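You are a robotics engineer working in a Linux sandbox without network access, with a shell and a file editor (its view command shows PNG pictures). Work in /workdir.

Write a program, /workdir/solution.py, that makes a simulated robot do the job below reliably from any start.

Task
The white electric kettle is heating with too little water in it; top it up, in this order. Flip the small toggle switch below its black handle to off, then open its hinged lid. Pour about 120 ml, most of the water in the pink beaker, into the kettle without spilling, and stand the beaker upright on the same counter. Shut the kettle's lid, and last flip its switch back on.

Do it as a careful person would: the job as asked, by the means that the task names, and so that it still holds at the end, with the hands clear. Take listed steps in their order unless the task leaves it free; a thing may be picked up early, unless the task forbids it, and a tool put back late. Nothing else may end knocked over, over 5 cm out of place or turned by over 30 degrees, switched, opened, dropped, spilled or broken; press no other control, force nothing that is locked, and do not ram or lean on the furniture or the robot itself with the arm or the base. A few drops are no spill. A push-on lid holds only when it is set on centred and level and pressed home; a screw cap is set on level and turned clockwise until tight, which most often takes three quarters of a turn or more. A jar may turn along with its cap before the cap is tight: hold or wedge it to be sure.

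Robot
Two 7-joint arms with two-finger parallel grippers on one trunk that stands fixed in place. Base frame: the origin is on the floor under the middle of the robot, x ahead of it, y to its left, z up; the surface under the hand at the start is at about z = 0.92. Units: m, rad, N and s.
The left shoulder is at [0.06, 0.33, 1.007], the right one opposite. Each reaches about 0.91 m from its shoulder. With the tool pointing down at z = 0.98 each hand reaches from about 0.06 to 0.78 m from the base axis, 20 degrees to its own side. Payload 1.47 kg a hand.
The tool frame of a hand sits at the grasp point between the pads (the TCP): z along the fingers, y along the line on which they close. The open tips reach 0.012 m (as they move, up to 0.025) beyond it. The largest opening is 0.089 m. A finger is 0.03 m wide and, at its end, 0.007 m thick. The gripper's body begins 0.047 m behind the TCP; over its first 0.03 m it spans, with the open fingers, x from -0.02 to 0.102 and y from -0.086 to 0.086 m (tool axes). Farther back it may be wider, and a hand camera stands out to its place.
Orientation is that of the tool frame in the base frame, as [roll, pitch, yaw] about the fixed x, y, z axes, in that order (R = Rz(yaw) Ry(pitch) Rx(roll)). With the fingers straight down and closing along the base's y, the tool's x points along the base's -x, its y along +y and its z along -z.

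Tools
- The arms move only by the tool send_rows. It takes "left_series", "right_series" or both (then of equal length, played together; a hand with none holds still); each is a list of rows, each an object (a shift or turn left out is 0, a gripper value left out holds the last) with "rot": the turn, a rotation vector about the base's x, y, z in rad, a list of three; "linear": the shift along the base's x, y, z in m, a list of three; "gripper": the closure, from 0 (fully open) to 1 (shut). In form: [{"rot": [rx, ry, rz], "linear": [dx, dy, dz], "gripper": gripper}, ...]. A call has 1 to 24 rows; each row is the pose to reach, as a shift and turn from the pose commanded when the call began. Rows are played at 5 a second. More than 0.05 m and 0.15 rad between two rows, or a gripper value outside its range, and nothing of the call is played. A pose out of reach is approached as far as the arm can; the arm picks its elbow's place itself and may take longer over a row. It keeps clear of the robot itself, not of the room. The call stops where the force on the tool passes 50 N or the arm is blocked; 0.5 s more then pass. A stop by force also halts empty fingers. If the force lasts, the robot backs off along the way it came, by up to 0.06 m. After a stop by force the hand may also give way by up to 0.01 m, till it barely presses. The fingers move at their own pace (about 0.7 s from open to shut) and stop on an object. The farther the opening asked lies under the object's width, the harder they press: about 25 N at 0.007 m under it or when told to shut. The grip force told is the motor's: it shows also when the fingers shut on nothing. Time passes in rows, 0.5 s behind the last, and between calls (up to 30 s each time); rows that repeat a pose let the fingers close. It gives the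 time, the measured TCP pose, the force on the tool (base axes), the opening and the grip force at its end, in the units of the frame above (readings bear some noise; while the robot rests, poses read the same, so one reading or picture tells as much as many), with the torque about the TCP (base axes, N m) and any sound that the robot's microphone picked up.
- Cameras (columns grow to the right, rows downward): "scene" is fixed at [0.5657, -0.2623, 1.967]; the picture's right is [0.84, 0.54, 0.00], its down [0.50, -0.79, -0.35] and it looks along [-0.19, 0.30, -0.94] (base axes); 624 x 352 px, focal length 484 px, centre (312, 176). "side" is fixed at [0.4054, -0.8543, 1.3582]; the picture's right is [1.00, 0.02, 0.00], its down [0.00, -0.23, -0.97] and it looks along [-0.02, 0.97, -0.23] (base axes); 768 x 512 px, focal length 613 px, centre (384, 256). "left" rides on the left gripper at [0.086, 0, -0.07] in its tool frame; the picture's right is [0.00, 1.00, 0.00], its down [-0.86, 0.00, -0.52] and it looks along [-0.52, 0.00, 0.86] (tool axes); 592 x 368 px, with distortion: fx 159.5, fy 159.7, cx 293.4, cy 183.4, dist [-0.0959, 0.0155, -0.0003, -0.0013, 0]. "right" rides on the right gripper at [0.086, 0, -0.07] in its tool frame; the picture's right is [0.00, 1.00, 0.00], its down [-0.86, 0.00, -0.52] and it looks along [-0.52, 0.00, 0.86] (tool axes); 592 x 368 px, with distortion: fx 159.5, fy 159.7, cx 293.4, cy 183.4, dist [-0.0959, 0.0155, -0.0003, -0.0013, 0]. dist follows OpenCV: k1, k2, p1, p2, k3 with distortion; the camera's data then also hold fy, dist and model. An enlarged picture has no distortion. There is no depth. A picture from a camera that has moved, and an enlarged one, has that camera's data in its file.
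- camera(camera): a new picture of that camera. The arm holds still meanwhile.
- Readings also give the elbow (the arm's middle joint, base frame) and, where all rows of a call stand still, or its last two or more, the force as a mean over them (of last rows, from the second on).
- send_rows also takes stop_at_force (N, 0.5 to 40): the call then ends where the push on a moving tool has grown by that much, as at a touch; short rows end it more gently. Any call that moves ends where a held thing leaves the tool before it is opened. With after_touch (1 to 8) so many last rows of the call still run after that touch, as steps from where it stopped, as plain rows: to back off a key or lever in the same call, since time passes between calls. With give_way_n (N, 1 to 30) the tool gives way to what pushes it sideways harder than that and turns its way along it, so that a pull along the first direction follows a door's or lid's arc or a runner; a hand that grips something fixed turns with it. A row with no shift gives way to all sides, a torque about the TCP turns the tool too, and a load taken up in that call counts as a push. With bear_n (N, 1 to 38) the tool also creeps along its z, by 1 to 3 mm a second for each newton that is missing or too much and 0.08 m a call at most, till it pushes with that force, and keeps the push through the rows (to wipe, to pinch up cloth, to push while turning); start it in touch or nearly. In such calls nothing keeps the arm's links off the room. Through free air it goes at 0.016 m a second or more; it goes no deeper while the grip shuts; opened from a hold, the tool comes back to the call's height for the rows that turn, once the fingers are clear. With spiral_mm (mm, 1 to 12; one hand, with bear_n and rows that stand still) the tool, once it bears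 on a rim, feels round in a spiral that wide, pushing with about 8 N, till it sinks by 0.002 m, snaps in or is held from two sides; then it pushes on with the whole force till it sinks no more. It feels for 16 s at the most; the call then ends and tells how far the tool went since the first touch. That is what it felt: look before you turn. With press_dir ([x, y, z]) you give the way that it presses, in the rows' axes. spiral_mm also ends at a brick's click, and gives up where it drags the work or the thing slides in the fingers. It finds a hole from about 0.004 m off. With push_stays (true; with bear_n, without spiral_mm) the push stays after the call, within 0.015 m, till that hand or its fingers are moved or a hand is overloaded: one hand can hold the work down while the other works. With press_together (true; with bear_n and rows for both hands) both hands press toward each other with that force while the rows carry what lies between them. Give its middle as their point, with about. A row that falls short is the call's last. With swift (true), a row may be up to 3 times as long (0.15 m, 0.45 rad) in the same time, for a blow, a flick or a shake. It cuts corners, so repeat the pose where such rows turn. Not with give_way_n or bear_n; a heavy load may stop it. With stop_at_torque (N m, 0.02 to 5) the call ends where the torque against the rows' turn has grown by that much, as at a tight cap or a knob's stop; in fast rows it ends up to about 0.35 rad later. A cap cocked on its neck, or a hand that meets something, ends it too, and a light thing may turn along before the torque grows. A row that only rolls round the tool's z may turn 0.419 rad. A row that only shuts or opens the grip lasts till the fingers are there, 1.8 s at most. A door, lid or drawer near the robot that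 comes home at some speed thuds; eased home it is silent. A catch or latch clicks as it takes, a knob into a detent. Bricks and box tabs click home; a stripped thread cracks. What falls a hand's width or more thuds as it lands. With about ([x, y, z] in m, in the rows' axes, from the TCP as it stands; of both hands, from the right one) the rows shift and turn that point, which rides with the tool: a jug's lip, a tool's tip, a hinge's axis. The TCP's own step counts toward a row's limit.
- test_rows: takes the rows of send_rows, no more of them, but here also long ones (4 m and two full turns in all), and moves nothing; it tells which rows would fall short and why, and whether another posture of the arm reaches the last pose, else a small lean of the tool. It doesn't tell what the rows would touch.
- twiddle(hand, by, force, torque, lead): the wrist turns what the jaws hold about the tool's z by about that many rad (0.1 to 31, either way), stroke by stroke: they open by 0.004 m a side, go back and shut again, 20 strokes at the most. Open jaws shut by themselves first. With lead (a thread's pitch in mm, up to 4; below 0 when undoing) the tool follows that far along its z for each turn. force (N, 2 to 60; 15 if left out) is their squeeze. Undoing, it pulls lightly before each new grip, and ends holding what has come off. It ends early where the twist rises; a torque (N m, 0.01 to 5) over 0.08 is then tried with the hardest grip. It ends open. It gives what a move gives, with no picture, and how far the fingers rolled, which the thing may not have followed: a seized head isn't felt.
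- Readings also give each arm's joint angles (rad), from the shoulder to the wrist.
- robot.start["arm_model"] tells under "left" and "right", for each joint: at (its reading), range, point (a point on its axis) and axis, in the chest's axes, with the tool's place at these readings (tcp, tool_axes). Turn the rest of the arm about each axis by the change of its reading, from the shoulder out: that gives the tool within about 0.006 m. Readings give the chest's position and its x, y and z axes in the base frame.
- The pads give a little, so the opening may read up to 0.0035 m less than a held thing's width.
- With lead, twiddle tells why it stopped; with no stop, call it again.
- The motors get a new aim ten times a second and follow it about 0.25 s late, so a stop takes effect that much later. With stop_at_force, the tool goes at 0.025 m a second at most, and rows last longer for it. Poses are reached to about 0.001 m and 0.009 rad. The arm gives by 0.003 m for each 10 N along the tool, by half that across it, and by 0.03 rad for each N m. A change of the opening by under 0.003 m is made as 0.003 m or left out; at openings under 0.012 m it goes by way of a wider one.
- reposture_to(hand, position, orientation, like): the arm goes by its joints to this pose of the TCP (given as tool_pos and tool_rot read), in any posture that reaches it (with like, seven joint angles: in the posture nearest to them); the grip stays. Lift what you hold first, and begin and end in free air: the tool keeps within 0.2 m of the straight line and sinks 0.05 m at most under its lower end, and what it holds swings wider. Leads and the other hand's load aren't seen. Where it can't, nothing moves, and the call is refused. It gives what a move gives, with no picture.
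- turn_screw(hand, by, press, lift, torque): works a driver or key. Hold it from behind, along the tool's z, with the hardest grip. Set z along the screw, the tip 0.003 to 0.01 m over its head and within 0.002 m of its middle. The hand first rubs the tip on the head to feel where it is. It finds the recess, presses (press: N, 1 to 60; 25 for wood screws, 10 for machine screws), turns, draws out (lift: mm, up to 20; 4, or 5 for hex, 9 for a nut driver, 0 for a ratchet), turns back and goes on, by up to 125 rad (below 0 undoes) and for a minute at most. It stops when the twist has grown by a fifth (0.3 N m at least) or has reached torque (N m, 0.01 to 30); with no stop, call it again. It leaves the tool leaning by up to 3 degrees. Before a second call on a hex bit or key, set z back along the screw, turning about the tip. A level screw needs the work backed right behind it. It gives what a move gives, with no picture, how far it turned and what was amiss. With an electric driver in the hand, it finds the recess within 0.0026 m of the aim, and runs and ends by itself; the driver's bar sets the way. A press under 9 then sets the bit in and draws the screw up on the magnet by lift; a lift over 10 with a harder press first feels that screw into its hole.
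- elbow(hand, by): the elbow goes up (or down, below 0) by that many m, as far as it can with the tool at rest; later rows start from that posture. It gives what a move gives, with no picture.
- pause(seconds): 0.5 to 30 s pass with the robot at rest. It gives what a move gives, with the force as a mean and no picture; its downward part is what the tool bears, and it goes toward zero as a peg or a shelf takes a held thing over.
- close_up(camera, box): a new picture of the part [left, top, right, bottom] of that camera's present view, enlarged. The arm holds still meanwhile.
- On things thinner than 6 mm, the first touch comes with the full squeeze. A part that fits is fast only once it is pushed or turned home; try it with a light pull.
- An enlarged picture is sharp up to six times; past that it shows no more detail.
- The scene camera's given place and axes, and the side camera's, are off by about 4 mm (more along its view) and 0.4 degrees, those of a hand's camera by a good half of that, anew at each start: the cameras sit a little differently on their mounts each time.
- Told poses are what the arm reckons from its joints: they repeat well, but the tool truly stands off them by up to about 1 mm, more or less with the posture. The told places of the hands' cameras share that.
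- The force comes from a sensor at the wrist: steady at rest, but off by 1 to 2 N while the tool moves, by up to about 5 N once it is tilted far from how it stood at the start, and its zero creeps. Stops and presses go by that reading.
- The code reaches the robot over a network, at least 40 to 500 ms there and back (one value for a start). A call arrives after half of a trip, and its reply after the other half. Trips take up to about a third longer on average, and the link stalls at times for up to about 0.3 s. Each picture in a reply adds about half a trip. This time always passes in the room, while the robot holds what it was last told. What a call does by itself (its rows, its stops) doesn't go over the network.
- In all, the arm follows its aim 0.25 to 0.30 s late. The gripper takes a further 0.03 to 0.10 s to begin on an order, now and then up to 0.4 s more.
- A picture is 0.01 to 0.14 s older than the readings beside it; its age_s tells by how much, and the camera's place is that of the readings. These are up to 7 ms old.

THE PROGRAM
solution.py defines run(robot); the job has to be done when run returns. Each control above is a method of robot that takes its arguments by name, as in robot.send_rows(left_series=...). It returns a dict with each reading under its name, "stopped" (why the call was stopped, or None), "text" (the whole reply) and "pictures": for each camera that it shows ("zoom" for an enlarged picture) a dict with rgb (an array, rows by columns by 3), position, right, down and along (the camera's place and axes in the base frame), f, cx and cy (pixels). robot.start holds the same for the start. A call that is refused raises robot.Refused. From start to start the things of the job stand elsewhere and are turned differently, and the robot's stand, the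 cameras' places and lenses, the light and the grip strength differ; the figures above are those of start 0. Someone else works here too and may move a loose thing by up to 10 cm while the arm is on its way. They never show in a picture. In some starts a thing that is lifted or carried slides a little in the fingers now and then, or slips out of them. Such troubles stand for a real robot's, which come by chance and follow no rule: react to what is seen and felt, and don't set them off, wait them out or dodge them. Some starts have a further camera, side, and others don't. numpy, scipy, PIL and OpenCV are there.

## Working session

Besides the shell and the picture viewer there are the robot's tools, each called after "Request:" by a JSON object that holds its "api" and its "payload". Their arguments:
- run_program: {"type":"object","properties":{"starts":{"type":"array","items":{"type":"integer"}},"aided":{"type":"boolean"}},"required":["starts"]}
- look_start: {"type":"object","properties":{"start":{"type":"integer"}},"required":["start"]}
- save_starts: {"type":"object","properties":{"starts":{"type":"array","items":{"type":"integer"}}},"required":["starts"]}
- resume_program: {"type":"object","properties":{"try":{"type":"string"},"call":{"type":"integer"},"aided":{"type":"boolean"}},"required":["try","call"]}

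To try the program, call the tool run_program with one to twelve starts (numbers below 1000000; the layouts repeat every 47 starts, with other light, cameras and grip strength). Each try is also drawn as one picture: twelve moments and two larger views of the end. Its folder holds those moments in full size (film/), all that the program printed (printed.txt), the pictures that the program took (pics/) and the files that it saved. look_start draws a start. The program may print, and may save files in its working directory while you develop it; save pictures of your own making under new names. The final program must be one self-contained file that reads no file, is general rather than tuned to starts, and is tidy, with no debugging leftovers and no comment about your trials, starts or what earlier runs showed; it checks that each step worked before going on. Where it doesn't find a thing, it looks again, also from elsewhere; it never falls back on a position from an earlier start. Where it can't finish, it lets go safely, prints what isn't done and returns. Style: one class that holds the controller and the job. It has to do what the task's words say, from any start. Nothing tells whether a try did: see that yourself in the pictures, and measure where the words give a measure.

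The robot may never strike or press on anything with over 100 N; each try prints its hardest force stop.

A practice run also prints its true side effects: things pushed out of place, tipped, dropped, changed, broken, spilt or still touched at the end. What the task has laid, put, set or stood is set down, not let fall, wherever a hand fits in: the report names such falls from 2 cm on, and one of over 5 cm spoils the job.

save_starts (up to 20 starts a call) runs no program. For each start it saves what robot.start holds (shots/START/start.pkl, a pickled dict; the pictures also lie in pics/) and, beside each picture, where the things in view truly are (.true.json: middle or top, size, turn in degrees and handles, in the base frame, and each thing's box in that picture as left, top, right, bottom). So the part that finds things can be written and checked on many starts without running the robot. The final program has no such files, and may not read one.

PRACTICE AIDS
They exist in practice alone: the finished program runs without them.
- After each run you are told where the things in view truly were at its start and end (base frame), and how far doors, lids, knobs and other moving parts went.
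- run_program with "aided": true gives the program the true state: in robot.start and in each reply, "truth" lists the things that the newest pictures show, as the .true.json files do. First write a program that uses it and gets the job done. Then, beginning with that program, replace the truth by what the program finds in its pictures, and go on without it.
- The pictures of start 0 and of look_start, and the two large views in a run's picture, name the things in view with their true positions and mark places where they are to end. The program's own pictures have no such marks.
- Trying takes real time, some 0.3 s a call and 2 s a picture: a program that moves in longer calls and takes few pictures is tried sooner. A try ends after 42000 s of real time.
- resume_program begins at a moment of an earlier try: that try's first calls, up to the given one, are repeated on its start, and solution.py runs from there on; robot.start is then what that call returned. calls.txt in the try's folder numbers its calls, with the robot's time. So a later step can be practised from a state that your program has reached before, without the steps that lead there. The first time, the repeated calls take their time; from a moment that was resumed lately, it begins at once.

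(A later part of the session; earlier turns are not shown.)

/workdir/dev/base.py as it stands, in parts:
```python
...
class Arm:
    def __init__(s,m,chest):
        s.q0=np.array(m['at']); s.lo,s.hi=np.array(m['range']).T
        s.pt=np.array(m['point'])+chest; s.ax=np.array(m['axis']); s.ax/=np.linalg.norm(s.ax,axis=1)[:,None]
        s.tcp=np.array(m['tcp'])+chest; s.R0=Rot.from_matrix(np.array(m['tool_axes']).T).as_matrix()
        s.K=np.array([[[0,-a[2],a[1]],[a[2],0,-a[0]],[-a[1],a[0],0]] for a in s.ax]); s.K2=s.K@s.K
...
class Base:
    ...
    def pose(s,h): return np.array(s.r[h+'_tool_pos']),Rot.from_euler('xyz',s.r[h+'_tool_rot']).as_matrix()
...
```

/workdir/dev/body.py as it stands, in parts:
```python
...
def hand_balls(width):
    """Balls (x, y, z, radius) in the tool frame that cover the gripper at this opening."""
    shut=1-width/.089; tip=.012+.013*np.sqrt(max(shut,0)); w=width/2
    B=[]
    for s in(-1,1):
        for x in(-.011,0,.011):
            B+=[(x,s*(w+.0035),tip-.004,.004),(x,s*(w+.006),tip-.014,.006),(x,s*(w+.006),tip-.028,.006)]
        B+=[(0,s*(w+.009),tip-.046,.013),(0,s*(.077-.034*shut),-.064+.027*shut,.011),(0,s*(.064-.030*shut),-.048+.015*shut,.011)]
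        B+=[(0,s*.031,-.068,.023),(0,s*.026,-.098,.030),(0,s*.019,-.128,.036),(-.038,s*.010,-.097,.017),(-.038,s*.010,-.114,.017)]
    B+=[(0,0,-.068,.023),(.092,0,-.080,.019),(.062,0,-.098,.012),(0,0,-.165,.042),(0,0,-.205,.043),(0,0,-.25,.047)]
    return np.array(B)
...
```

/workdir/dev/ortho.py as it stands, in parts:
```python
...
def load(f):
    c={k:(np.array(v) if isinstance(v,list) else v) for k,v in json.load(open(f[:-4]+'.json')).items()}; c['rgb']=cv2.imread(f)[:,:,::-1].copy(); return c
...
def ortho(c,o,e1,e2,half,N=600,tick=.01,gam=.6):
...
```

View /workdir/dev/m.png

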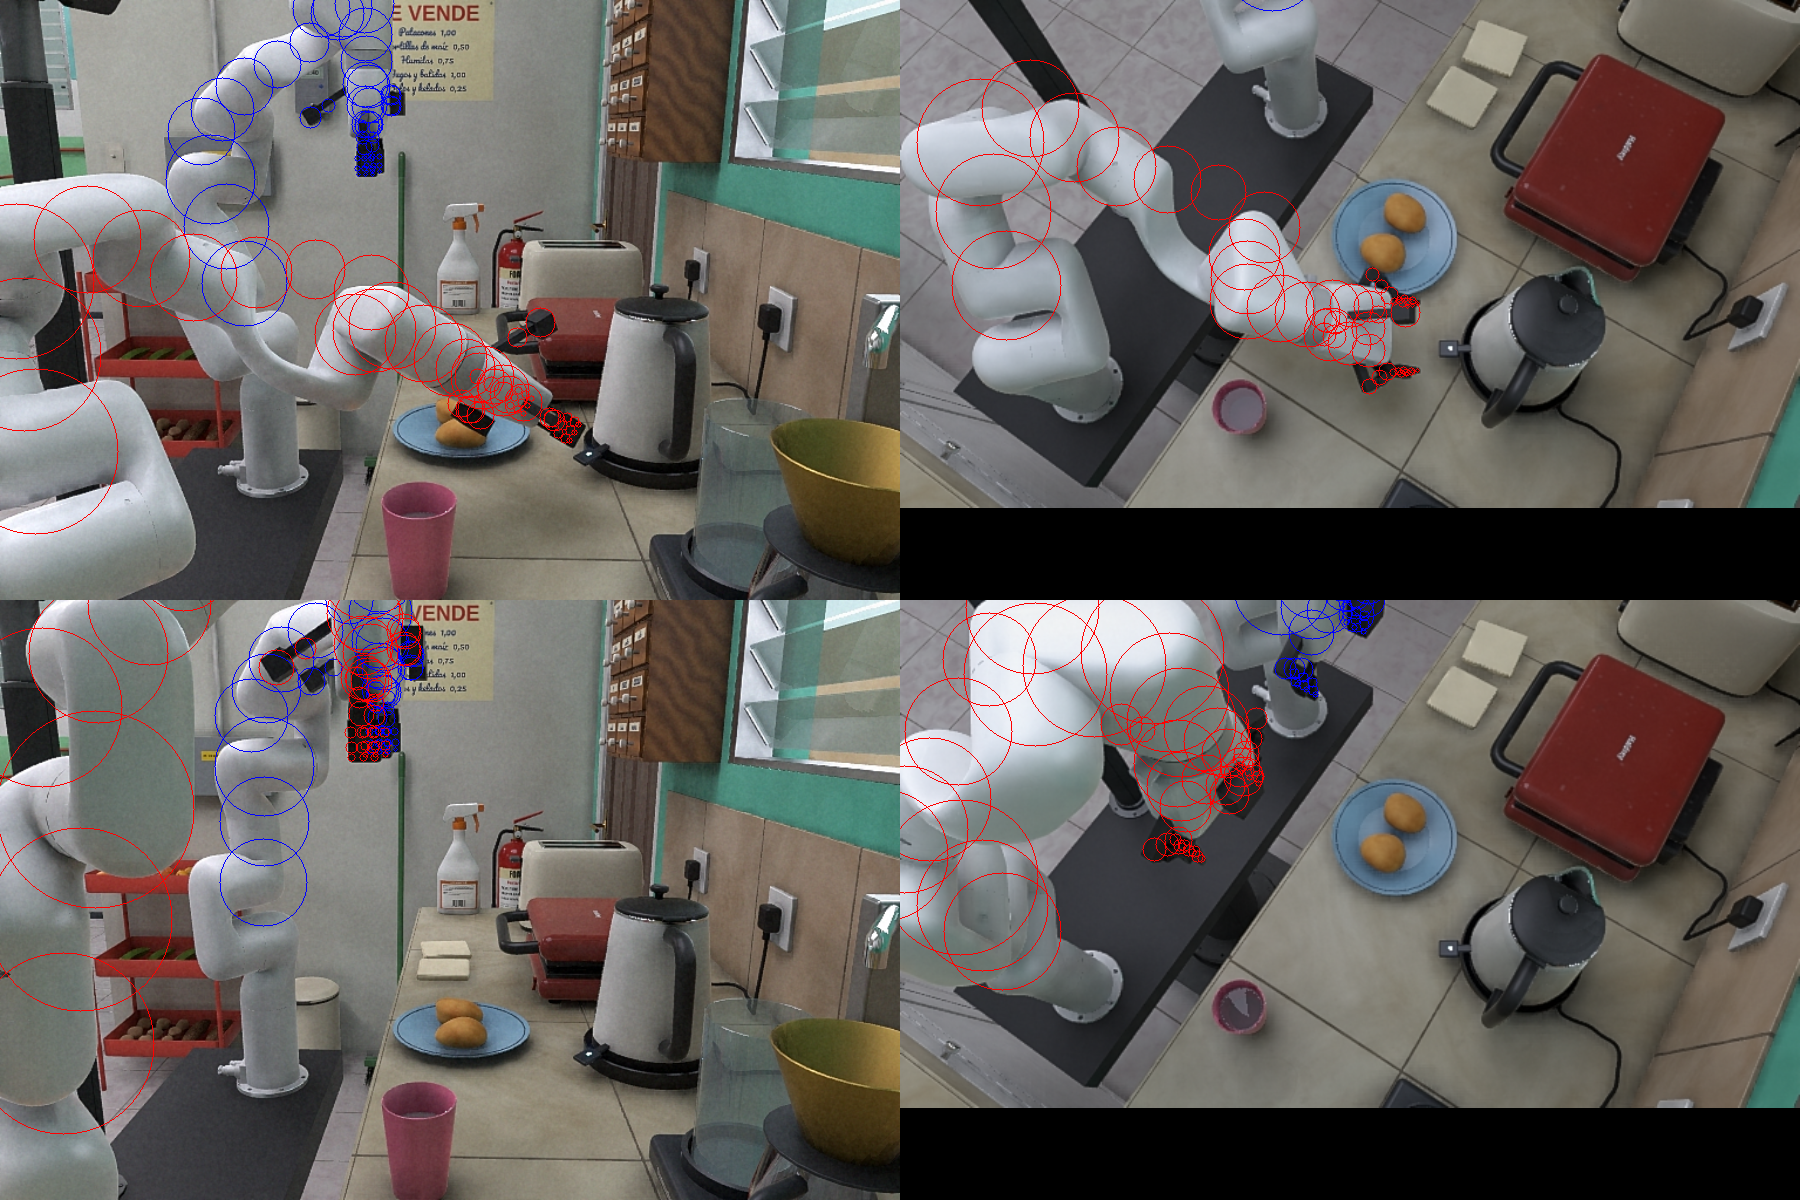

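```bash
cd /workdir; mkdir -p src; cat > src/00_head.py <<'E'
"""Top up the electric kettle: switch off, lid open, pour 120 ml, lid shut, switch on."""
import itertools

import cv2
import numpy as np
from scipy import ndimage
from scipy.optimize import brentq, least_squares
from scipy.spatial.transform import Rotation

UP = np.array([0.0, 0.0, 1.0])
COUNTER = 0.92
WANTED_ML = 120.0

# The hand: largest opening, and how far the last wrist joint lies behind the TCP.
SPAN, WRIST = 0.089, 0.247

# The kettle, from its axis. "Ahead" is toward the spout; heights are in the base frame.
FOOT_R, BASE_R, BASE_Z = 0.078, 0.092, COUNTER + 0.023
RIM_R, RIM_Z, SPOUT_AHEAD = 0.060, COUNTER + 0.212, 0.079
LID_R, LID_Z, LID_AHEAD, LID_OPEN = 0.0585, COUNTER + 0.215, 0.043, np.radians(82)
HINGE_AHEAD = -0.0615
KNOB_R, KNOB_Z, KNOB_AHEAD = 0.012, COUNTER + 0.237, 0.013
HANDLE_AHEAD = -0.127

# Its switch: a paddle on a pivot, down when on. Lengths run outward from the pivot.
SWITCH_BEARING, SWITCH_THROW = np.radians(120), np.radians(14)
PIVOT_R, PIVOT_Z = 0.073, COUNTER + 0.038
PADDLE_IN, PADDLE_OUT, PADDLE_HALF, PADDLE_TOP, LAMP_AT = 0.025, 0.055, 0.013, 0.003, 0.036

# The beaker: height, outer radii at rim and foot, thickness of wall and bottom.
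CUP_H, CUP_R, CUP_FOOT_R, CUP_WALL, CUP_FLOOR = 0.095, 0.036, 0.0265, 0.0015, 0.003


class KettleJob:
    """The controller and the job. A pose is (position, rotation matrix); angles are in rad."""

    class Failed(Exception):
        """A step could not be done."""

E
cat > src/20_model.py <<'E'
    # ------------------------------------------------------------------ geometry

    @staticmethod
    def turn(axis, angle):
        return Rotation.from_rotvec(np.asarray(axis) * angle).as_matrix()

    @staticmethod
    def heading(angle):
        return np.stack([np.cos(angle), np.sin(angle), np.zeros_like(angle, dtype=float)], -1)

    @classmethod
    def aim(cls, yaw, pitch, roll=0.0):
        """Tool rotation: fingers along yaw and pitched down, camera on top at no roll."""
        z = cls.heading(yaw) * np.cos(pitch) - UP * np.sin(pitch)
        x = cls.heading(yaw) * np.sin(pitch) + UP * np.cos(pitch)
        return np.column_stack([x, np.cross(z, x), z]) @ cls.turn(UP, roll)

    @classmethod
    def swing(cls, pose, point, axis, angle):
        """The pose turned about the line through point."""
        turn = cls.turn(axis, angle)
        return point + turn @ (pose[0] - point), turn @ pose[1]

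    @staticmethod
    def backed(pose, back, up=0.0):
        """The pose drawn back along the fingers and raised."""
        return pose[0] - pose[1][:, 2] * back + UP * up, pose[1]

    @classmethod
    def blend(cls, start, end, steps):
        """Evenly spaced poses after start, up to end."""
        spin = Rotation.from_matrix(end[1] @ start[1].T).as_rotvec()
        return [(start[0] + (end[0] - start[0]) * t, cls.turn(spin, t) @ start[1])
                for t in np.arange(1, steps + 1) / steps]

    @property
    def ahead(self):
        return self.heading(self.kettle_yaw)

    @property
    def hinge(self):
        """A point on the lid's hinge, and the axis about which it opens."""
        return self.on_kettle(HINGE_AHEAD, 0, LID_Z), np.cross(self.ahead, UP)

    @property
    def pivot(self):
        """The switch's pivot, its outward direction, and the axis about which it goes on."""
        out = self.heading(self.kettle_yaw + SWITCH_BEARING)
        return self.kettle + out * PIVOT_R + UP * PIVOT_Z, out, np.cross(UP, out)

    def on_kettle(self, ahead, across, height):
        parts = (ahead, self.ahead), (across, np.cross(self.ahead, UP)), (height, UP)
        return self.kettle + sum(np.multiply.outer(size, axis) for size, axis in parts)

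    def on_lid(self, ahead, across, height, angle):
        point, axis = self.hinge
        return point + (self.on_kettle(ahead, across, height) - point) @ self.turn(axis, angle).T

    def on_switch(self, outward, across, above, angle):
        point, out, axis = self.pivot
        parts = (outward, out), (across, axis), (above, UP)
        flat = sum(np.multiply.outer(size, way) for size, way in parts)
        return point + flat @ self.turn(axis, angle).T

    # ------------------------------------------------------------------ arm model

    def load_arm(self, model, chest):
        axes = np.array(model["axis"])
        axes /= np.linalg.norm(axes, axis=1, keepdims=True)
        cross = np.array([np.cross(np.eye(3), axis) for axis in axes])
        low, high = np.array(model["range"]).T
        low, high = low + 0.1, high - 0.1
        low[5], high[5], high[3] = -1.25, 2.65, 2.66  # wrist not folded up, elbow not straight
        return dict(at=np.array(model["at"]), axes=axes, cross=cross, low=low, high=high,
                    points=np.array(model["point"]) + chest, tcp=np.array(model["tcp"]) + chest,
                    tool=Rotation.from_matrix(np.array(model["tool_axes"]).T).as_matrix())

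    def forward(self, hand, joints):
        """Tool position and rotation, joint points and joint axes, for rows of joint angles."""
        arm = self.arms[hand]
        angle = (joints - arm["at"])[..., None, None]
        steps = (np.eye(3) + np.sin(angle) * arm["cross"]
                 + (1 - np.cos(angle)) * (arm["cross"] @ arm["cross"]))
        rot, shift, points, axes = np.eye(3), np.zeros(joints.shape[:-1] + (3,)), [], []
        for i, (point, axis) in enumerate(zip(arm["points"], arm["axes"])):
            points.append(rot @ point + shift)
            rot = rot @ steps[..., i, :, :]
            shift = points[-1] - rot @ point
            axes.append(rot @ axis)
        return rot @ arm["tcp"] + shift, rot @ arm["tool"], np.stack(points, -2), np.stack(axes, -2)

    def inverse(self, hand, position, rotation, joints, rounds):
        """Joint angles reached by the least motion, as the arm does it, and what is missed."""
        arm = self.arms[hand]
        for i in range(rounds + 1):
            tcp, tool, points, axes = self.forward(hand, joints)
            spin = Rotation.from_matrix(rotation @ tool.transpose(0, 2, 1)).as_rotvec()
            error = np.hstack([position - tcp, 0.25 * spin])
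            if i == rounds:
                return joints, np.linalg.norm(error, axis=1)
            jac = np.concatenate([np.cross(axes, tcp[:, None] - points), 0.25 * axes], 2)
            normal = jac.transpose(0, 2, 1) @ jac + 1e-4 * np.eye(6)
            step = (jac @ np.linalg.solve(normal, error[..., None]))[..., 0]
            step *= 0.4 / np.maximum(np.abs(step).max(1, keepdims=True), 0.4)
            joints = np.clip(joints + step, arm["low"], arm["high"])

    @staticmethod
    def hand_balls(width):
        """Balls (x, y, z, radius) in the tool frame that cover the gripper at this opening."""
        shut, half = 1 - width / SPAN, width / 2
        tip = 0.012 + 0.013 * np.sqrt(shut)
        balls = [(0, 0, -0.068, 0.023), (0.092, 0, -0.080, 0.019), (0.062, 0, -0.098, 0.012)]
        for s in (-1, 1):
            for x in (-0.011, 0.011):
                balls += [(x, s * (half + 0.0035), tip - 0.004, 0.0045),
                          (x * 0.85, s * (half + 0.006), tip - 0.014, 0.0065),
                          (x * 0.85, s * (half + 0.006), tip - 0.028, 0.0065)]
            balls += [(0, s * (half + 0.009), tip - 0.046, 0.013),
                      (0, s * (0.077 - 0.034 * shut ** 1.5), -0.064 + 0.027 * shut, 0.011),
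                      (0, s * (0.064 - 0.030 * shut ** 1.2), -0.048 + 0.015 * shut, 0.011),
                      (0, s * 0.031, -0.068, 0.023), (0, s * 0.026, -0.098, 0.030),
                      (0, s * 0.019, -0.128, 0.036),
                      (-0.038, s * 0.010, -0.097, 0.017), (-0.038, s * 0.010, -0.114, 0.017)]
        return np.array(balls)

    def body(self, hand, joints, tool_balls):
        """Centres and radii of the balls over the arm (from the shoulder out) and the hand."""
        tcp, tool, points, axes = self.forward(hand, joints)
        shoulder, elbow, wrist = points[..., 1, :], points[..., 3, :], points[..., 5, :]
        fore, side, back = axes[..., 4, :], -axes[..., 5, :], -tool[..., 2]
        fore = fore * np.sign(((wrist - elbow) * fore).sum(-1, keepdims=True))
        links = [(0.5 * (shoulder + elbow), 0.08), (elbow, 0.085),
                 (wrist - 0.31 * fore, 0.06), (wrist - 0.25 * fore, 0.055),
                 (wrist - 0.19 * fore, 0.05), (wrist - 0.13 * fore + 0.03 * side, 0.042),
                 (wrist - 0.07 * fore + 0.058 * side, 0.035), (wrist + 0.055 * side, 0.045),
                 (wrist, 0.045), (0.5 * (wrist + tcp + WRIST * back), 0.045),
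                 (tcp + WRIST * back, 0.047), (tcp + 0.205 * back, 0.043), (tcp + 0.165 * back, 0.042)]
        held = tcp[..., None, :] + tool_balls[:, :3] @ np.swapaxes(tool, -1, -2)
        return ((np.stack([centre for centre, _ in links], -2), np.array([r for _, r in links])),
                (held, tool_balls[:, 3]))

    # ------------------------------------------------------------------ clearance

    @staticmethod
    def outside(*excess):
        """Signed distance to a solid, from how far a point lies beyond each of its bounds."""
        excess = np.stack(np.broadcast_arrays(*excess))
        return np.linalg.norm(np.maximum(excess, 0), axis=0) + np.minimum(excess.max(0), 0)

    def room_gap(self, centres, mind_cup):
        """Distance from these points to the kettle, the beaker and what stands round them."""
        off, z = centres - self.kettle, centres[..., 2]
        x, y = off[..., 0], off[..., 1]
        ahead, across, radial = off @ self.ahead, off @ self.hinge[1], np.hypot(x, y)
        wall = FOOT_R + (RIM_R - FOOT_R) * np.clip((z - BASE_Z) / (RIM_Z - BASE_Z), 0, 1)
        point, axis = self.hinge
        lid = (centres - point) @ self.turn(axis, self.lid_angle) + point - self.kettle
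        gaps = [z - COUNTER,
                self.outside(radial - BASE_R, z - BASE_Z),
                self.outside(radial - wall, z - RIM_Z),
                self.outside(np.hypot(ahead - 0.055, across) - 0.024, abs(z - RIM_Z + 0.02) - 0.02),
                self.outside(abs(ahead + 0.1) - 0.04, abs(across) - 0.013, z - RIM_Z + 0.01),
                self.outside(np.hypot(lid[..., 0], lid[..., 1]) - LID_R, lid @ self.ahead - LID_AHEAD,
                             abs(lid[..., 2] - LID_Z) - 0.005),
                # Kept free for the wall and for the appliances in the kettle's row.
                0.18 - x,
                self.outside(-0.21 - x, 0.14 - y, z - COUNTER - 0.15),
                self.outside(-0.10 - x, -0.24 - y, z - COUNTER - 0.33),
                self.outside(0.62 - abs(y), z - COUNTER - 0.28, -0.36 - x)]
        if mind_cup and self.cup is not None:
            to_cup = np.linalg.norm(centres[..., :2] - self.cup[:2], axis=-1)
            gaps.append(self.outside(to_cup - CUP_R, z - COUNTER - CUP_H))
        return np.min(gaps, 0)

    def clearance(self, hand, joints, tool_balls, mind_cup=True, other=None):
        """Least free space round arm and hand beyond their margins, for rows of joint angles."""
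        (arm, arm_r), (tool, tool_r) = self.body(hand, joints, tool_balls)
        gaps = [self.room_gap(tool, mind_cup) - tool_r,
                self.room_gap(arm, True) - arm_r - 0.008,
                arm[..., 2] - arm_r - COUNTER - 0.05]  # low things lie about on the counter
        both, both_r = np.concatenate([arm, tool], -2), np.concatenate([arm_r, tool_r])
        gaps.append(np.hypot(both[..., 0] + 0.07, both[..., 1]) - both_r - 0.045)  # the trunk
        shoulder = self.arms[hand]["points"][1]
        for centre, radius in (shoulder, 0.11), (arm[..., :1, :], 0.09), (arm[..., 1:2, :], 0.09):
            gaps.append(np.linalg.norm(both[..., 7:, :] - centre, axis=-1) - both_r[7:] - radius)
        gaps = np.min([gap.min(-1) for gap in gaps], 0)
        name = "left" if hand == "right" else "right"
        other = other or (self.joints(name), self.hand_balls(min(self.width(name), SPAN)))
        (arm, arm_r), (tool, tool_r) = self.body(name, *other)
        rest = np.vstack([arm, tool, self.arms[name]["points"][1]])
        rest_r = np.concatenate([arm_r + 0.01, tool_r, [0.12]])
        flat = both.reshape(-1, 3)
        apart = np.sqrt(np.maximum((flat ** 2).sum(1)[:, None] + (rest ** 2).sum(1) - 2 * flat @ rest.T, 0))
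        apart = (apart - rest_r).min(1).reshape(both.shape[:-1]) - both_r
        return np.minimum(gaps, apart.min(-1) - 0.012)

    # ------------------------------------------------------------------ planning

    def trace(self, hand, paths, joints):
        """The joint angles along each path from these postures, and whether it can be followed."""
        trail, good = [], np.ones(len(joints), bool)
        for step in zip(*paths):
            position, rotation = (np.array(part) for part in zip(*step))
            moved, missed = self.inverse(hand, position, rotation, joints, 3)
            good &= (missed < 0.002) & (np.abs(moved - joints).max(1) < 0.7)
            trail.append(joints := moved)
        return np.stack(trail, 1), good

    def postures(self, hand, poses, count=14):
        """Differing postures for each pose: the pose's index and the joint angles."""
        arm = self.arms[hand]
        seeds = self.random.uniform(arm["low"], arm["high"], (len(poses), count, 7))
        seeds[..., :4] = self.random.normal(PARKED[hand][:4], (0.7, 0.5, 0.6, 0.4), seeds[..., :4].shape)
        seeds[:, 0] = self.joints(hand)
        index = np.repeat(np.arange(len(poses)), count)
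        position, rotation = (np.array(part)[index] for part in zip(*poses))
        joints, missed = self.inverse(hand, position, rotation, seeds.reshape(-1, 7), 22)
        return index[missed < 5e-4], joints[missed < 5e-4]

    def rate(self, hand, trail, gap):
        """What a way costs: little room, joints near their ends, and fast turning joints."""
        arm = self.arms[hand]
        slack = np.minimum(trail - arm["low"], arm["high"] - trail).min((1, 2))
        jerk = np.abs(np.diff(trail, axis=1)).max((1, 2), initial=0)
        travel = np.abs(trail[:, 0] - self.joints(hand)).sum(1)
        return (3 * np.exp(-gap / 0.006) + 3 * np.maximum(0.25 - slack, 0)
                + 1.5 * np.maximum(jerk - 0.25, 0) + 0.03 * travel)

    def plan(self, hand, options, balls, gaps=None, count=14):
        """Rank ways to follow one of the options (cost, path, note): (cost, note, joint trail)."""
        index, joints = self.postures(hand, [path[0] for _, path, _ in options], count)
        if not len(index):
            return []
        trail, good = self.trace(hand, [options[i][1] for i in index], joints)
        index, trail = index[good], trail[good]
        if not len(index):
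            return []
        gap = np.array([gaps(options[i][2], way) if gaps else self.clearance(hand, way, balls).min()
                        for i, way in zip(index, trail)])
        cost = self.rate(hand, trail, gap) + [options[i][0] for i in index]
        self.dbg = [(cost[k], gap[k], options[index[k]][2], trail[k]) for k in np.argsort(cost)]
        return [(cost[k], options[index[k]][2], trail[k]) for k in np.argsort(cost) if gap[k] > 0.002]

E
cat > dev/off.py <<'E'
"""offline harness"""
import pickle,json,glob,sys,time,numpy as np
def build(extra=''):
    ns={}; exec(compile(''.join(open(f).read() for f in sorted(glob.glob('/workdir/src/*.py')))+extra,'sol','exec'),ns); return ns
def truth(s):
    T={}
    for f in glob.glob(f'/workdir/shots/{s}/pics/*.true.json'):
        for t in json.load(open(f))['things']: T.setdefault(t['name'],t)
    return T
def start(s): return pickle.load(open(f'/workdir/shots/{s}/start.pkl','rb'))
STARTS=[s for s in range(47) if s!=8]
class Fake:
    class Refused(Exception): pass
    def __init__(s,n): s.start=start(n)
E
python3 - <<'E'
import sys; sys.path.insert(0,'dev')
from ortho import *
import pickle
# triangulate mast foot, counter edge, heights of neighbours from orthos
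c=pickle.load(open('shots/9/start.pkl','rb'))['pictures']['scene']
a=ortho(c,[.1,0,.74],[0,1,0],[1,0,0],.5,tick=.05,gam=1,N=620)
b=ortho(c,[.55,-.1,.92],[0,1,0],[1,0,0],.5,tick=.05,gam=1,N=620)
c=pickle.load(open('shots/0/start.pkl','rb'))['pictures']['side']
d=ortho(c,[.66,.23,1.1],[1,0,0],[0,0,-1],.3,tick=.05,gam=1,N=620)
cv2.imwrite('dev/m.png',np.hstack([a,b,d]))
E
```

```text
(no output)
```

View /workdir/dev/m.png

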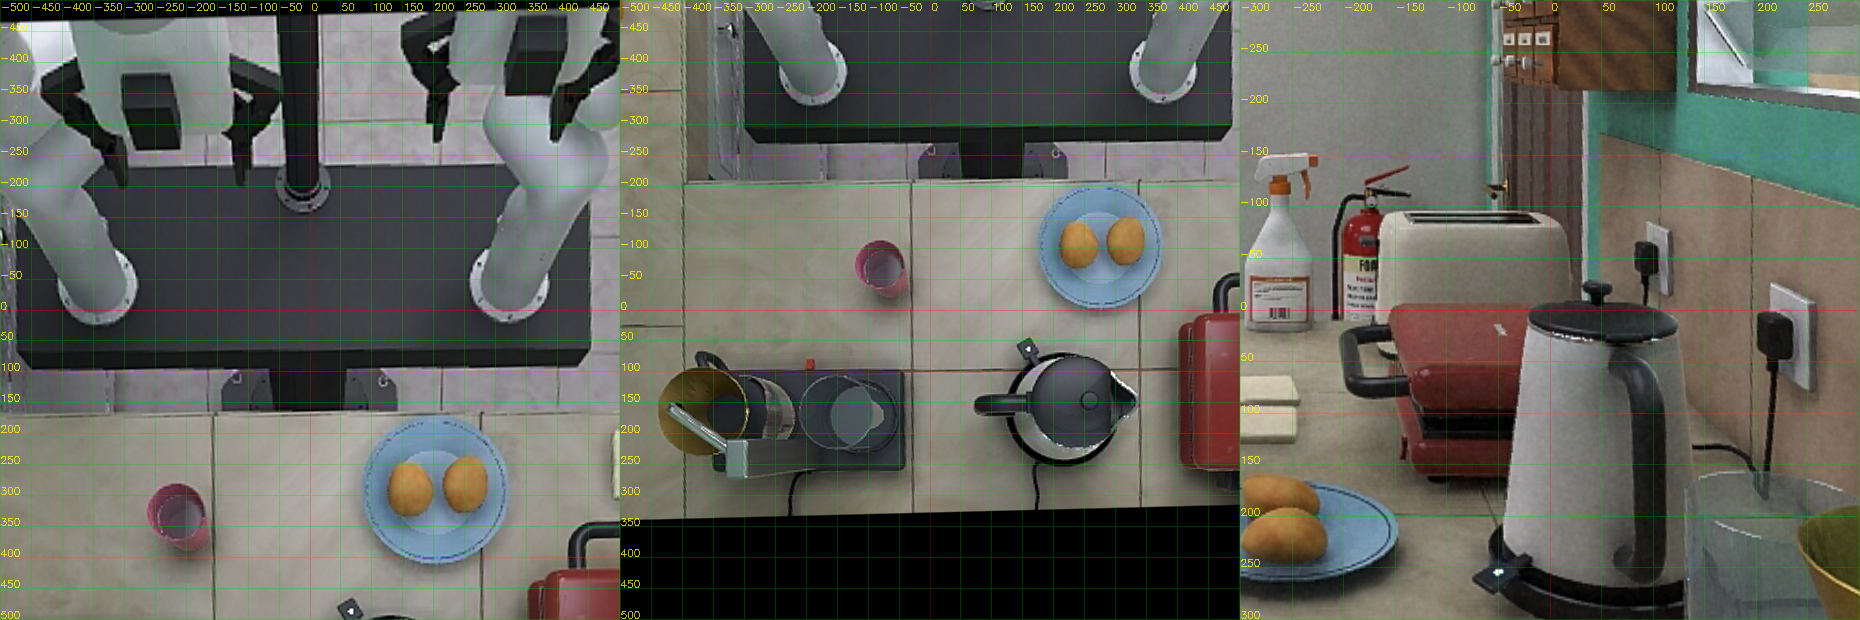

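```bash
cd /workdir; python3 - <<'E'
import re
f='src/20_model.py'; s=open(f).read()
s=s.replace("self.outside(-0.21 - x, 0.14 - y, z - COUNTER - 0.15)","self.outside(-0.21 - x, 0.17 - y, z - COUNTER - 0.13)")
s=s.replace("self.outside(-0.10 - x, -0.24 - y, z - COUNTER - 0.33)","self.outside(-0.10 - x, y + 0.25, z - COUNTER - 0.33)")
s=s.replace("self.outside(0.62 - abs(y), z - COUNTER - 0.28, -0.36 - x)","self.outside(0.72 - abs(y), z - COUNTER - 0.30)")
s=s.replace("np.hypot(both[..., 0] + 0.07, both[..., 1]) - both_r - 0.045","np.hypot(both[..., 0] + 0.095, both[..., 1]) - both_r - 0.045")
open(f,'w').write(s)
f='src/00_head.py'; s=open(f).read()
s=s.replace("SPAN, WRIST = 0.089, 0.247\n","""SPAN, WRIST = 0.089, 0.247
HANDS = ("left", "right")
PARKED = {hand: np.array([-0.15, -0.6, 0.0, 1.15, 0.0, 1.5, 0.0]) for hand in HANDS}
""")
open(f,'w').write(s)
E
cat > src/10_robot.py <<'E'
    def __init__(self, robot):
        self.robot = robot
        self.now = dict(robot.start)
        self.random = np.random.default_rng(0)
        chest = np.array(robot.start["chest position"])
        self.arms = {hand: self.load_arm(robot.start["arm_model"][hand], chest) for hand in HANDS}
        self.kettle, self.kettle_yaw, self.lid_angle = None, None, 0.0
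        self.cup = None

    # ------------------------------------------------------------------ readings and moves

    def call(self, control, **arguments):
        reply = getattr(self.robot, control)(**arguments)
        self.now.update(reply)
        return reply

    def pose(self, hand):
        rotation = Rotation.from_euler("xyz", self.now[f"{hand}_tool_rot"])
        return np.array(self.now[f"{hand}_tool_pos"]), rotation.as_matrix()

    def joints(self, hand):
        return np.array(self.now[f"{hand}_joint angles"])

    def width(self, hand):
        return float(np.clip(self.now[f"{hand}_width"], 0, SPAN))

    def force(self, hand):
        return np.array(self.now[f"{hand}_wrist_force"])

    def send(self, hand, poses, start=None, width=None, **how):
        """Play these poses as rows from the commanded pose start; tell why they were stopped."""
        start = start or self.pose(hand)
        grip = {} if width is None else {"gripper": float(np.clip(1 - width / SPAN, 0, 1))}
        for first in range(0, len(poses), 24):
            part = poses[first:first + 24]
            rows = [{"linear": (position - start[0]).tolist(),
                     "rot": Rotation.from_matrix(rotation @ start[1].T).as_rotvec().tolist(), **grip}
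                    for position, rotation in part]
            stopped = self.call("send_rows", **{f"{hand}_series": rows}, **how)["stopped"]
            if stopped:
                return stopped
            start = part[-1]
        return None

    def paced(self, start, corners, step, spin):
        """Rows through these poses, none longer than step or turning more than spin."""
        rows = []
        for corner in corners:
            angle = Rotation.from_matrix(corner[1] @ start[1].T).magnitude()
            steps = max(np.linalg.norm(corner[0] - start[0]) / step, angle / spin, 1)
            rows += self.blend(start, corner, int(np.ceil(steps - 1e-6)))
            start = corner
        return rows

    def move(self, hand, *corners, step=0.025, spin=0.09, width=None):
        """Go through free air by straight lines, and make sure that the hand got there."""
        stopped = self.send(hand, self.paced(self.pose(hand), corners, step, spin), width=width)
        if stopped or np.linalg.norm(self.pose(hand)[0] - corners[-1][0]) > 0.008:
            raise self.Failed(f"the {hand} hand did not get where it was sent ({stopped})")

    def grip(self, hand, width, **how):
        self.send(hand, [self.pose(hand)] * 4, width=width, **how)

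    def route(self, hand, goal):
        """Postures that lead to goal with room to spare when the joints turn evenly, or None."""
        start, balls = self.joints(hand), self.hand_balls(self.width(hand))
        need = min(0.025, 0.7 * self.clearance(hand, np.array([start, goal]), balls).min())
        middle = 0.5 * (start + goal)
        raised = np.concatenate([middle[:1], PARKED[hand][1:4], middle[4:]])
        ways = [[], [raised], [PARKED[hand]]]
        ways += [[self.random.normal(raised, 0.4)] for _ in range(40)]
        arm = self.arms[hand]
        for way in ways:
            stops = [start] + [np.clip(via, arm["low"], arm["high"]) for via in way] + [goal]
            line = np.vstack([np.linspace(a, b, 30) for a, b in zip(stops, stops[1:])])
            if self.clearance(hand, line, balls).min() >= need - 0.001:
                return [q for a, b in zip(stops, stops[1:])
                        for q in np.linspace(a, b, 1 + max(1, int(np.ceil(abs(b - a).max() / 1.2))))[1:]]
        return None

    def reposture(self, hand, goal):
        """Take the empty hand to this posture. False if there is no way."""
        if np.abs(goal - self.joints(hand)).max() < 0.03:
            return True
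        for joints in self.route(hand, goal) or []:
            position, rotation = self.forward(hand, joints)[:2]
            try:
                reply = self.call("reposture_to", hand=hand, position=position.tolist(), like=joints.tolist(),
                                  orientation=Rotation.from_matrix(rotation).as_euler("xyz").tolist())
            except self.robot.Refused as why:
                print("DBG refused", why)
                return False
            if reply["stopped"] or np.abs(joints - self.joints(hand)).max() > 0.4:
                print("DBG off", reply["stopped"], joints, self.joints(hand))
                return False
        return np.abs(goal - self.joints(hand)).max() < 0.4

    def park(self, hand):
        if not any(self.reposture(hand, PARKED[hand]) for _ in range(3)):
            raise self.Failed(f"the {hand} arm can't get out of the way")

    def begin(self, hand, ways):
        """Bring the arm to the start of the best way that it can get to; give that way's note."""
        for _, note, trail in ways[:6]:
            if self.reposture(hand, trail[0]):
                return note
        raise self.Failed(f"there is no clear way for the {hand} arm")

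E
cat > src/40_paths.py <<'E'
    # ------------------------------------------------------------------ poses and paths

    def through(self, *stops):
        """A path for planning: the first pose, then (pose, steps) for each leg."""
        path = [stops[0]]
        for pose, steps in stops[1:]:
            path += self.blend(path[-1], pose, steps)
        return path

    def pinch_pose(self, askew, pitch, flipped):
        """Pads on both sides of the lowered paddle, their low corner clear of the counter."""
        rotation = self.aim(self.kettle_yaw + SWITCH_BEARING - np.pi + askew, pitch, np.pi * flipped)
        inward = np.cross(rotation[:, 1], UP) * (1 if flipped else -1)
        corner = self.on_switch(0.042, 0, 0, SWITCH_THROW) + inward * np.interp(pitch, [0.6, 1.6], [0.003, -0.018])
        corner[2] = COUNTER + np.interp(pitch, [0.6, 1.6], [0.010, 0.018])
        low_edge = 0.015 if flipped else -0.015
        return corner - rotation @ [low_edge, 0, 0.0235], rotation

    def switch_off_path(self, note):
        pinch = self.pinch_pose(*note)
        return self.through(self.backed(pinch, 0.06, 0.09), (self.backed(pinch, 0.06, 0.03), 2),
                            (pinch, 3), (self.backed(pinch, 0, 0.012), 1))

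    def knob_pose(self, yaw, pitch, angle):
        """Pads on both sides of the knob, with the lid open by angle."""
        yaw += self.kettle_yaw - np.pi / 2
        rotation = self.aim(yaw, pitch)
        corner = self.on_kettle(KNOB_AHEAD, 0, KNOB_Z - 0.012) + 0.004 * self.heading(yaw)
        return self.swing((corner - rotation @ [-0.015, 0, 0.0235], rotation), *self.hinge, angle)

    def spout_pose(self, yaw, pitch):
        """The shut fingers laid across the tip of the spout."""
        yaw += self.kettle_yaw - np.pi / 2
        rotation = self.aim(yaw, pitch, -np.pi / 2)
        touch = self.on_kettle(SPOUT_AHEAD - 0.006, 0, RIM_Z) + 0.002 * self.heading(yaw)
        return touch - rotation @ [0, -0.007, 0.024], rotation

    @classmethod
    def cup_in_hand(cls, pitch):
        """The pose of the beaker's rim in the tool frame, for a grip pitched down so far."""
        rotation = cls.aim(0.0, pitch).T
        return np.array([0, 0, 0.008]) + 0.037 * rotation[:, 2], rotation

    @staticmethod
    def holding(cup_pose, in_hand):
        """The tool pose that gives the held beaker this pose."""
        rotation = cup_pose[1] @ in_hand[1].T
        return cup_pose[0] - rotation @ in_hand[0], rotation

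    def upright(self, place, yaw, lift=0.0):
        """The pose of the beaker's rim when it stands at place, or hangs so far over it."""
        return np.array([place[0], place[1], COUNTER + CUP_H + lift]), self.turn(UP, yaw)

    def pouring(self, yaw, toward, tilt):
        """The pose of the beaker's rim when it is tilted over the open kettle."""
        way = self.heading(yaw + toward)
        height = np.interp(np.degrees(tilt), [0, 20, 40, 60, 90], [0.112, 0.102, 0.074, 0.060, 0.055])
        lip = self.on_kettle(0.012, 0, RIM_Z + height) - 0.010 * way
        return self.swing((lip - CUP_R * way, self.turn(UP, yaw)), lip, np.cross(UP, way), tilt)

    def carrying(self, place, grip_yaw, pour_yaw, toward):
        """The poses of the beaker's rim between its place and the kettle."""
        ready = self.pouring(pour_yaw, toward, 0.0)
        lift = ready[0][2] - COUNTER - CUP_H
        before = self.kettle + 0.07 * self.ahead - 0.15 * self.hinge[1]
        return [self.upright(place, grip_yaw, 0.08), self.upright(place, grip_yaw, 0.16),
                self.upright(before, pour_yaw, lift), ready]

    @staticmethod
    def cup_balls(in_hand):
        """Balls in the tool frame that cover the held beaker."""
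        ring = [(np.cos(a), np.sin(a)) for a in np.arange(10) * np.pi / 5]
        points = [((radius - 0.008) * c, (radius - 0.008) * s, -depth) for c, s in ring
                  for depth in np.linspace(0.005, CUP_H - 0.005, 6)
                  for radius in [np.interp(depth, [0, CUP_H], [CUP_R, CUP_FOOT_R])]]
        return np.column_stack([in_hand[0] + np.array(points) @ in_hand[1].T, np.full(len(points), 0.009)])

    def grip_path(self, place, yaw, pitch):
        grip = self.holding(self.upright(place, yaw), self.cup_in_hand(pitch))
        return self.through(self.backed(grip, 0.07, 0.09), (self.backed(grip, 0.07, 0.01), 2), (grip, 2))

    def pour_path(self, start, place, grip_yaw, pour_yaw, toward, in_hand):
        corners = [self.holding(pose, in_hand) for pose in self.carrying(place, grip_yaw, pour_yaw, toward)]
        return self.through(start, *zip(corners, (2, 2, 7, 4)))[1:] + [
            self.holding(self.pouring(pour_yaw, toward, tilt), in_hand) for tilt in np.radians(range(8, 89, 8))]

E
cat > dev/p1.py <<'E'
import sys; sys.path.insert(0,'dev')
from off import *
ns=build(); J=ns['KettleJob']; PARKED=ns['PARKED']; import itertools
rad=np.radians
def job(s):
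    j=J(Fake(s)); T=truth(s); j.kettle=np.array([*np.array(T['kettle base']['centre'][:2]),0]) if 0 else np.array([T['electric kettle']['centre'][0],T['electric kettle']['centre'][1]+.031,0]); j.kettle_yaw=np.pi/2
    j.cup=np.array([*T['pink plastic beaker']['centre'][:2],0])
    for h in('left','right'): j.now[h+'_joint angles']=PARKED[h]
    return j
if __name__=='__main__':
  j=job(0); print([j.forward(h,PARKED[h])[0] for h in('left','right')])
  for s in STARTS:
    j=job(s); t=time.time(); out=[]
    for h in('right','left'):
        opts=[(0.5*abs(a)+.3*f,j.switch_off_path((a,p,f)),(a,p,f)) for a in rad([-55,-42,-30,-15,0,15,30,42]) for p,f in[(rad(30),0),(rad(38),0),(rad(70),1),(rad(80),1),(rad(90),1)]]
        j.dbg=[]; w=j.plan(h,opts,j.hand_balls(.045),count=8)
        out.append(f"{h[0]} c{j.dbg[0][0]:.2f} g{j.dbg[0][1]*1e3:.0f} {np.degrees(j.dbg[0][2][:2]).round()}" if j.dbg else 'none')
    print(s,(j.cup-j.kettle)[:2].round(2),out,f'{time.time()-t:.1f}')
E
python3 dev/p1.py
```

```text
[array([0.30207948, 0.36672953, 1.56469146]), array([ 0.30216591, -0.36655292,  1.56454848])]
0 [-0.3  -0.29] ['r c0.87 g10 [-15.  30.]', 'l c0.54 g13 [ 0. 38.]'] 0.4
1 [-0.17 -0.15] ['r c2.03 g4 [-15.  70.]', 'l c2.01 g4 [-15.  70.]'] 0.3
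2 [-0.21 -0.23] ['r c0.87 g10 [-15.  30.]', 'l c0.54 g13 [ 0. 38.]'] 0.4
3 [-0.18 -0.22] ['r c0.63 g13 [ 0. 38.]', 'l c0.53 g13 [ 0. 38.]'] 0.4
4 [-0.2  -0.23] ['r c0.87 g10 [-15.  30.]', 'l c0.52 g13 [ 0. 38.]'] 0.3
5 [-0.3  -0.38] ['r c0.63 g13 [ 0. 38.]', 'l c0.53 g13 [ 0. 38.]'] 0.4
6 [-0.25 -0.24] ['r c0.63 g13 [ 0. 38.]', 'l c0.53 g13 [ 0. 38.]'] 0.4
7 [-0.34 -0.19] ['r c0.87 g10 [-15.  30.]', 'l c0.54 g13 [ 0. 38.]'] 0.4
9 [-0.21 -0.27] ['r c0.53 g13 [ 0. 38.]', 'l c0.52 g13 [ 0. 38.]'] 0.4
10 [-0.2 -0.3] ['r c0.87 g10 [-15.  30.]', 'l c0.54 g13 [ 0. 38.]'] 0.4
11 [-0.33 -0.14] ['r c1.01 g9 [-15.  38.]', 'l c0.54 g13 [ 0. 38.]'] 0.4
12 [-0.28 -0.2 ] ['r c0.87 g10 [-15.  30.]', 'l c0.54 g13 [ 0. 38.]'] 0.4
13 [-0.27 -0.22] ['r c0.63 g13 [ 0. 38.]', 'l c0.53 g13 [ 0. 38.]'] 0.4
14 [-0.32 -0.25] ['r c0.87 g10 [-15.  30.]', 'l c0.54 g13 [ 0. 38.]'] 0.4
15 [-0.27 -0.33] ['r c0.47 g13 [ 0. 38.]', 'l c0.53 g13 [ 0. 38.]'] 0.3
16 [-0.24 -0.18] ['r c1.02 g9 [-15.  38.]', 'l c0.96 g10 [ 0. 80.]'] 0.4
17 [-0.29 -0.09] ['r c1.00 g10 [15. 30.]', 'l c0.77 g10 [ 0. 38.]'] 0.4
18 [-0.17 -0.28] ['r c0.60 g13 [ 0. 38.]', 'l c0.56 g13 [ 0. 38.]'] 0.4
19 [-0.22 -0.13] ['r c2.74 g2 [-30.  70.]', 'l c2.74 g2 [30. 70.]'] 0.4
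20 [-0.28 -0.3 ] ['r c0.87 g10 [-15.  30.]', 'l c0.54 g13 [ 0. 38.]'] 0.4
21 [-0.19 -0.12] ['r c2.74 g2 [-30.  70.]', 'l c3.52 g2 [-42.  70.]'] 0.4
22 [-0.19 -0.25] ['r c0.63 g13 [ 0. 38.]', 'l c0.53 g13 [ 0. 38.]'] 0.4
23 [-0.2  -0.25] ['r c0.63 g13 [ 0. 38.]', 'l c0.53 g13 [ 0. 38.]'] 0.4
24 [-0.26 -0.19] ['r c0.87 g10 [-15.  30.]', 'l c0.75 g10 [ 0. 38.]'] 0.4
25 [-0.21 -0.18] ['r c1.01 g9 [-15.  38.]', 'l c0.98 g10 [ 0. 80.]'] 0.4
26 [-0.29 -0.2 ] ['r c0.60 g13 [ 0. 38.]', 'l c0.55 g13 [ 0. 38.]'] 0.3
27 [-0.19 -0.29] ['r c0.87 g10 [-15.  30.]', 'l c0.52 g13 [ 0. 38.]'] 0.3
28 [-0.19 -0.34] ['r c0.60 g13 [ 0. 38.]', 'l c0.52 g13 [ 0. 38.]'] 0.4
29 [-0.29 -0.36] ['r c0.60 g13 [ 0. 38.]', 'l c0.56 g13 [ 0. 38.]'] 0.4
30 [-0.2  -0.14] ['r c2.74 g2 [-30.  70.]', 'l c3.41 g2 [-55.  70.]'] 0.4
31 [-0.27 -0.19] ['r c0.87 g10 [-15.  30.]', 'l c0.60 g12 [ 0. 38.]'] 0.4
32 [-0.22 -0.29] ['r c0.60 g13 [ 0. 38.]', 'l c0.56 g13 [ 0. 38.]'] 0.4
33 [-0.32 -0.16] ['r c0.63 g13 [ 0. 38.]', 'l c0.53 g13 [ 0. 38.]'] 0.4
34 [-0.29 -0.12] ['r c1.02 g9 [15. 38.]', 'l c0.96 g10 [ 0. 80.]'] 0.4
35 [-0.32 -0.18] ['r c0.60 g13 [ 0. 38.]', 'l c0.56 g13 [ 0. 38.]'] 0.4
36 [-0.19 -0.32] ['r c0.87 g10 [-15.  30.]', 'l c0.54 g13 [ 0. 38.]'] 0.4
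37 [-0.25 -0.33] ['r c0.87 g10 [-15.  30.]', 'l c0.54 g13 [ 0. 38.]'] 0.4
38 [-0.32 -0.11] ['r c0.63 g13 [ 0. 38.]', 'l c0.53 g13 [ 0. 38.]'] 0.4
39 [-0.26 -0.33] ['r c0.60 g13 [ 0. 38.]', 'l c0.52 g13 [ 0. 38.]'] 0.3
40 [-0.28 -0.1 ] ['r c1.02 g9 [15. 38.]', 'l c0.97 g10 [ 0. 80.]'] 0.4
41 [-0.29 -0.31] ['r c0.48 g13 [ 0. 38.]', 'l c0.53 g13 [ 0. 38.]'] 0.3
42 [-0.24 -0.34] ['r c0.60 g13 [ 0. 38.]', 'l c0.56 g13 [ 0. 38.]'] 0.4
43 [-0.3  -0.32] ['r c0.52 g13 [ 0. 38.]', 'l c0.60 g13 [ 0. 38.]'] 0.3
44 [-0.23 -0.37] ['r c0.60 g13 [ 0. 38.]', 'l c0.56 g13 [ 0. 38.]'] 0.4
45 [-0.33 -0.15] ['r c0.60 g13 [ 0. 38.]', 'l c0.56 g13 [ 0. 38.]'] 0.4
46 [-0.31 -0.22] ['r c0.87 g10 [-15.  30.]', 'l c0.54 g13 [ 0. 38.]'] 0.4
```

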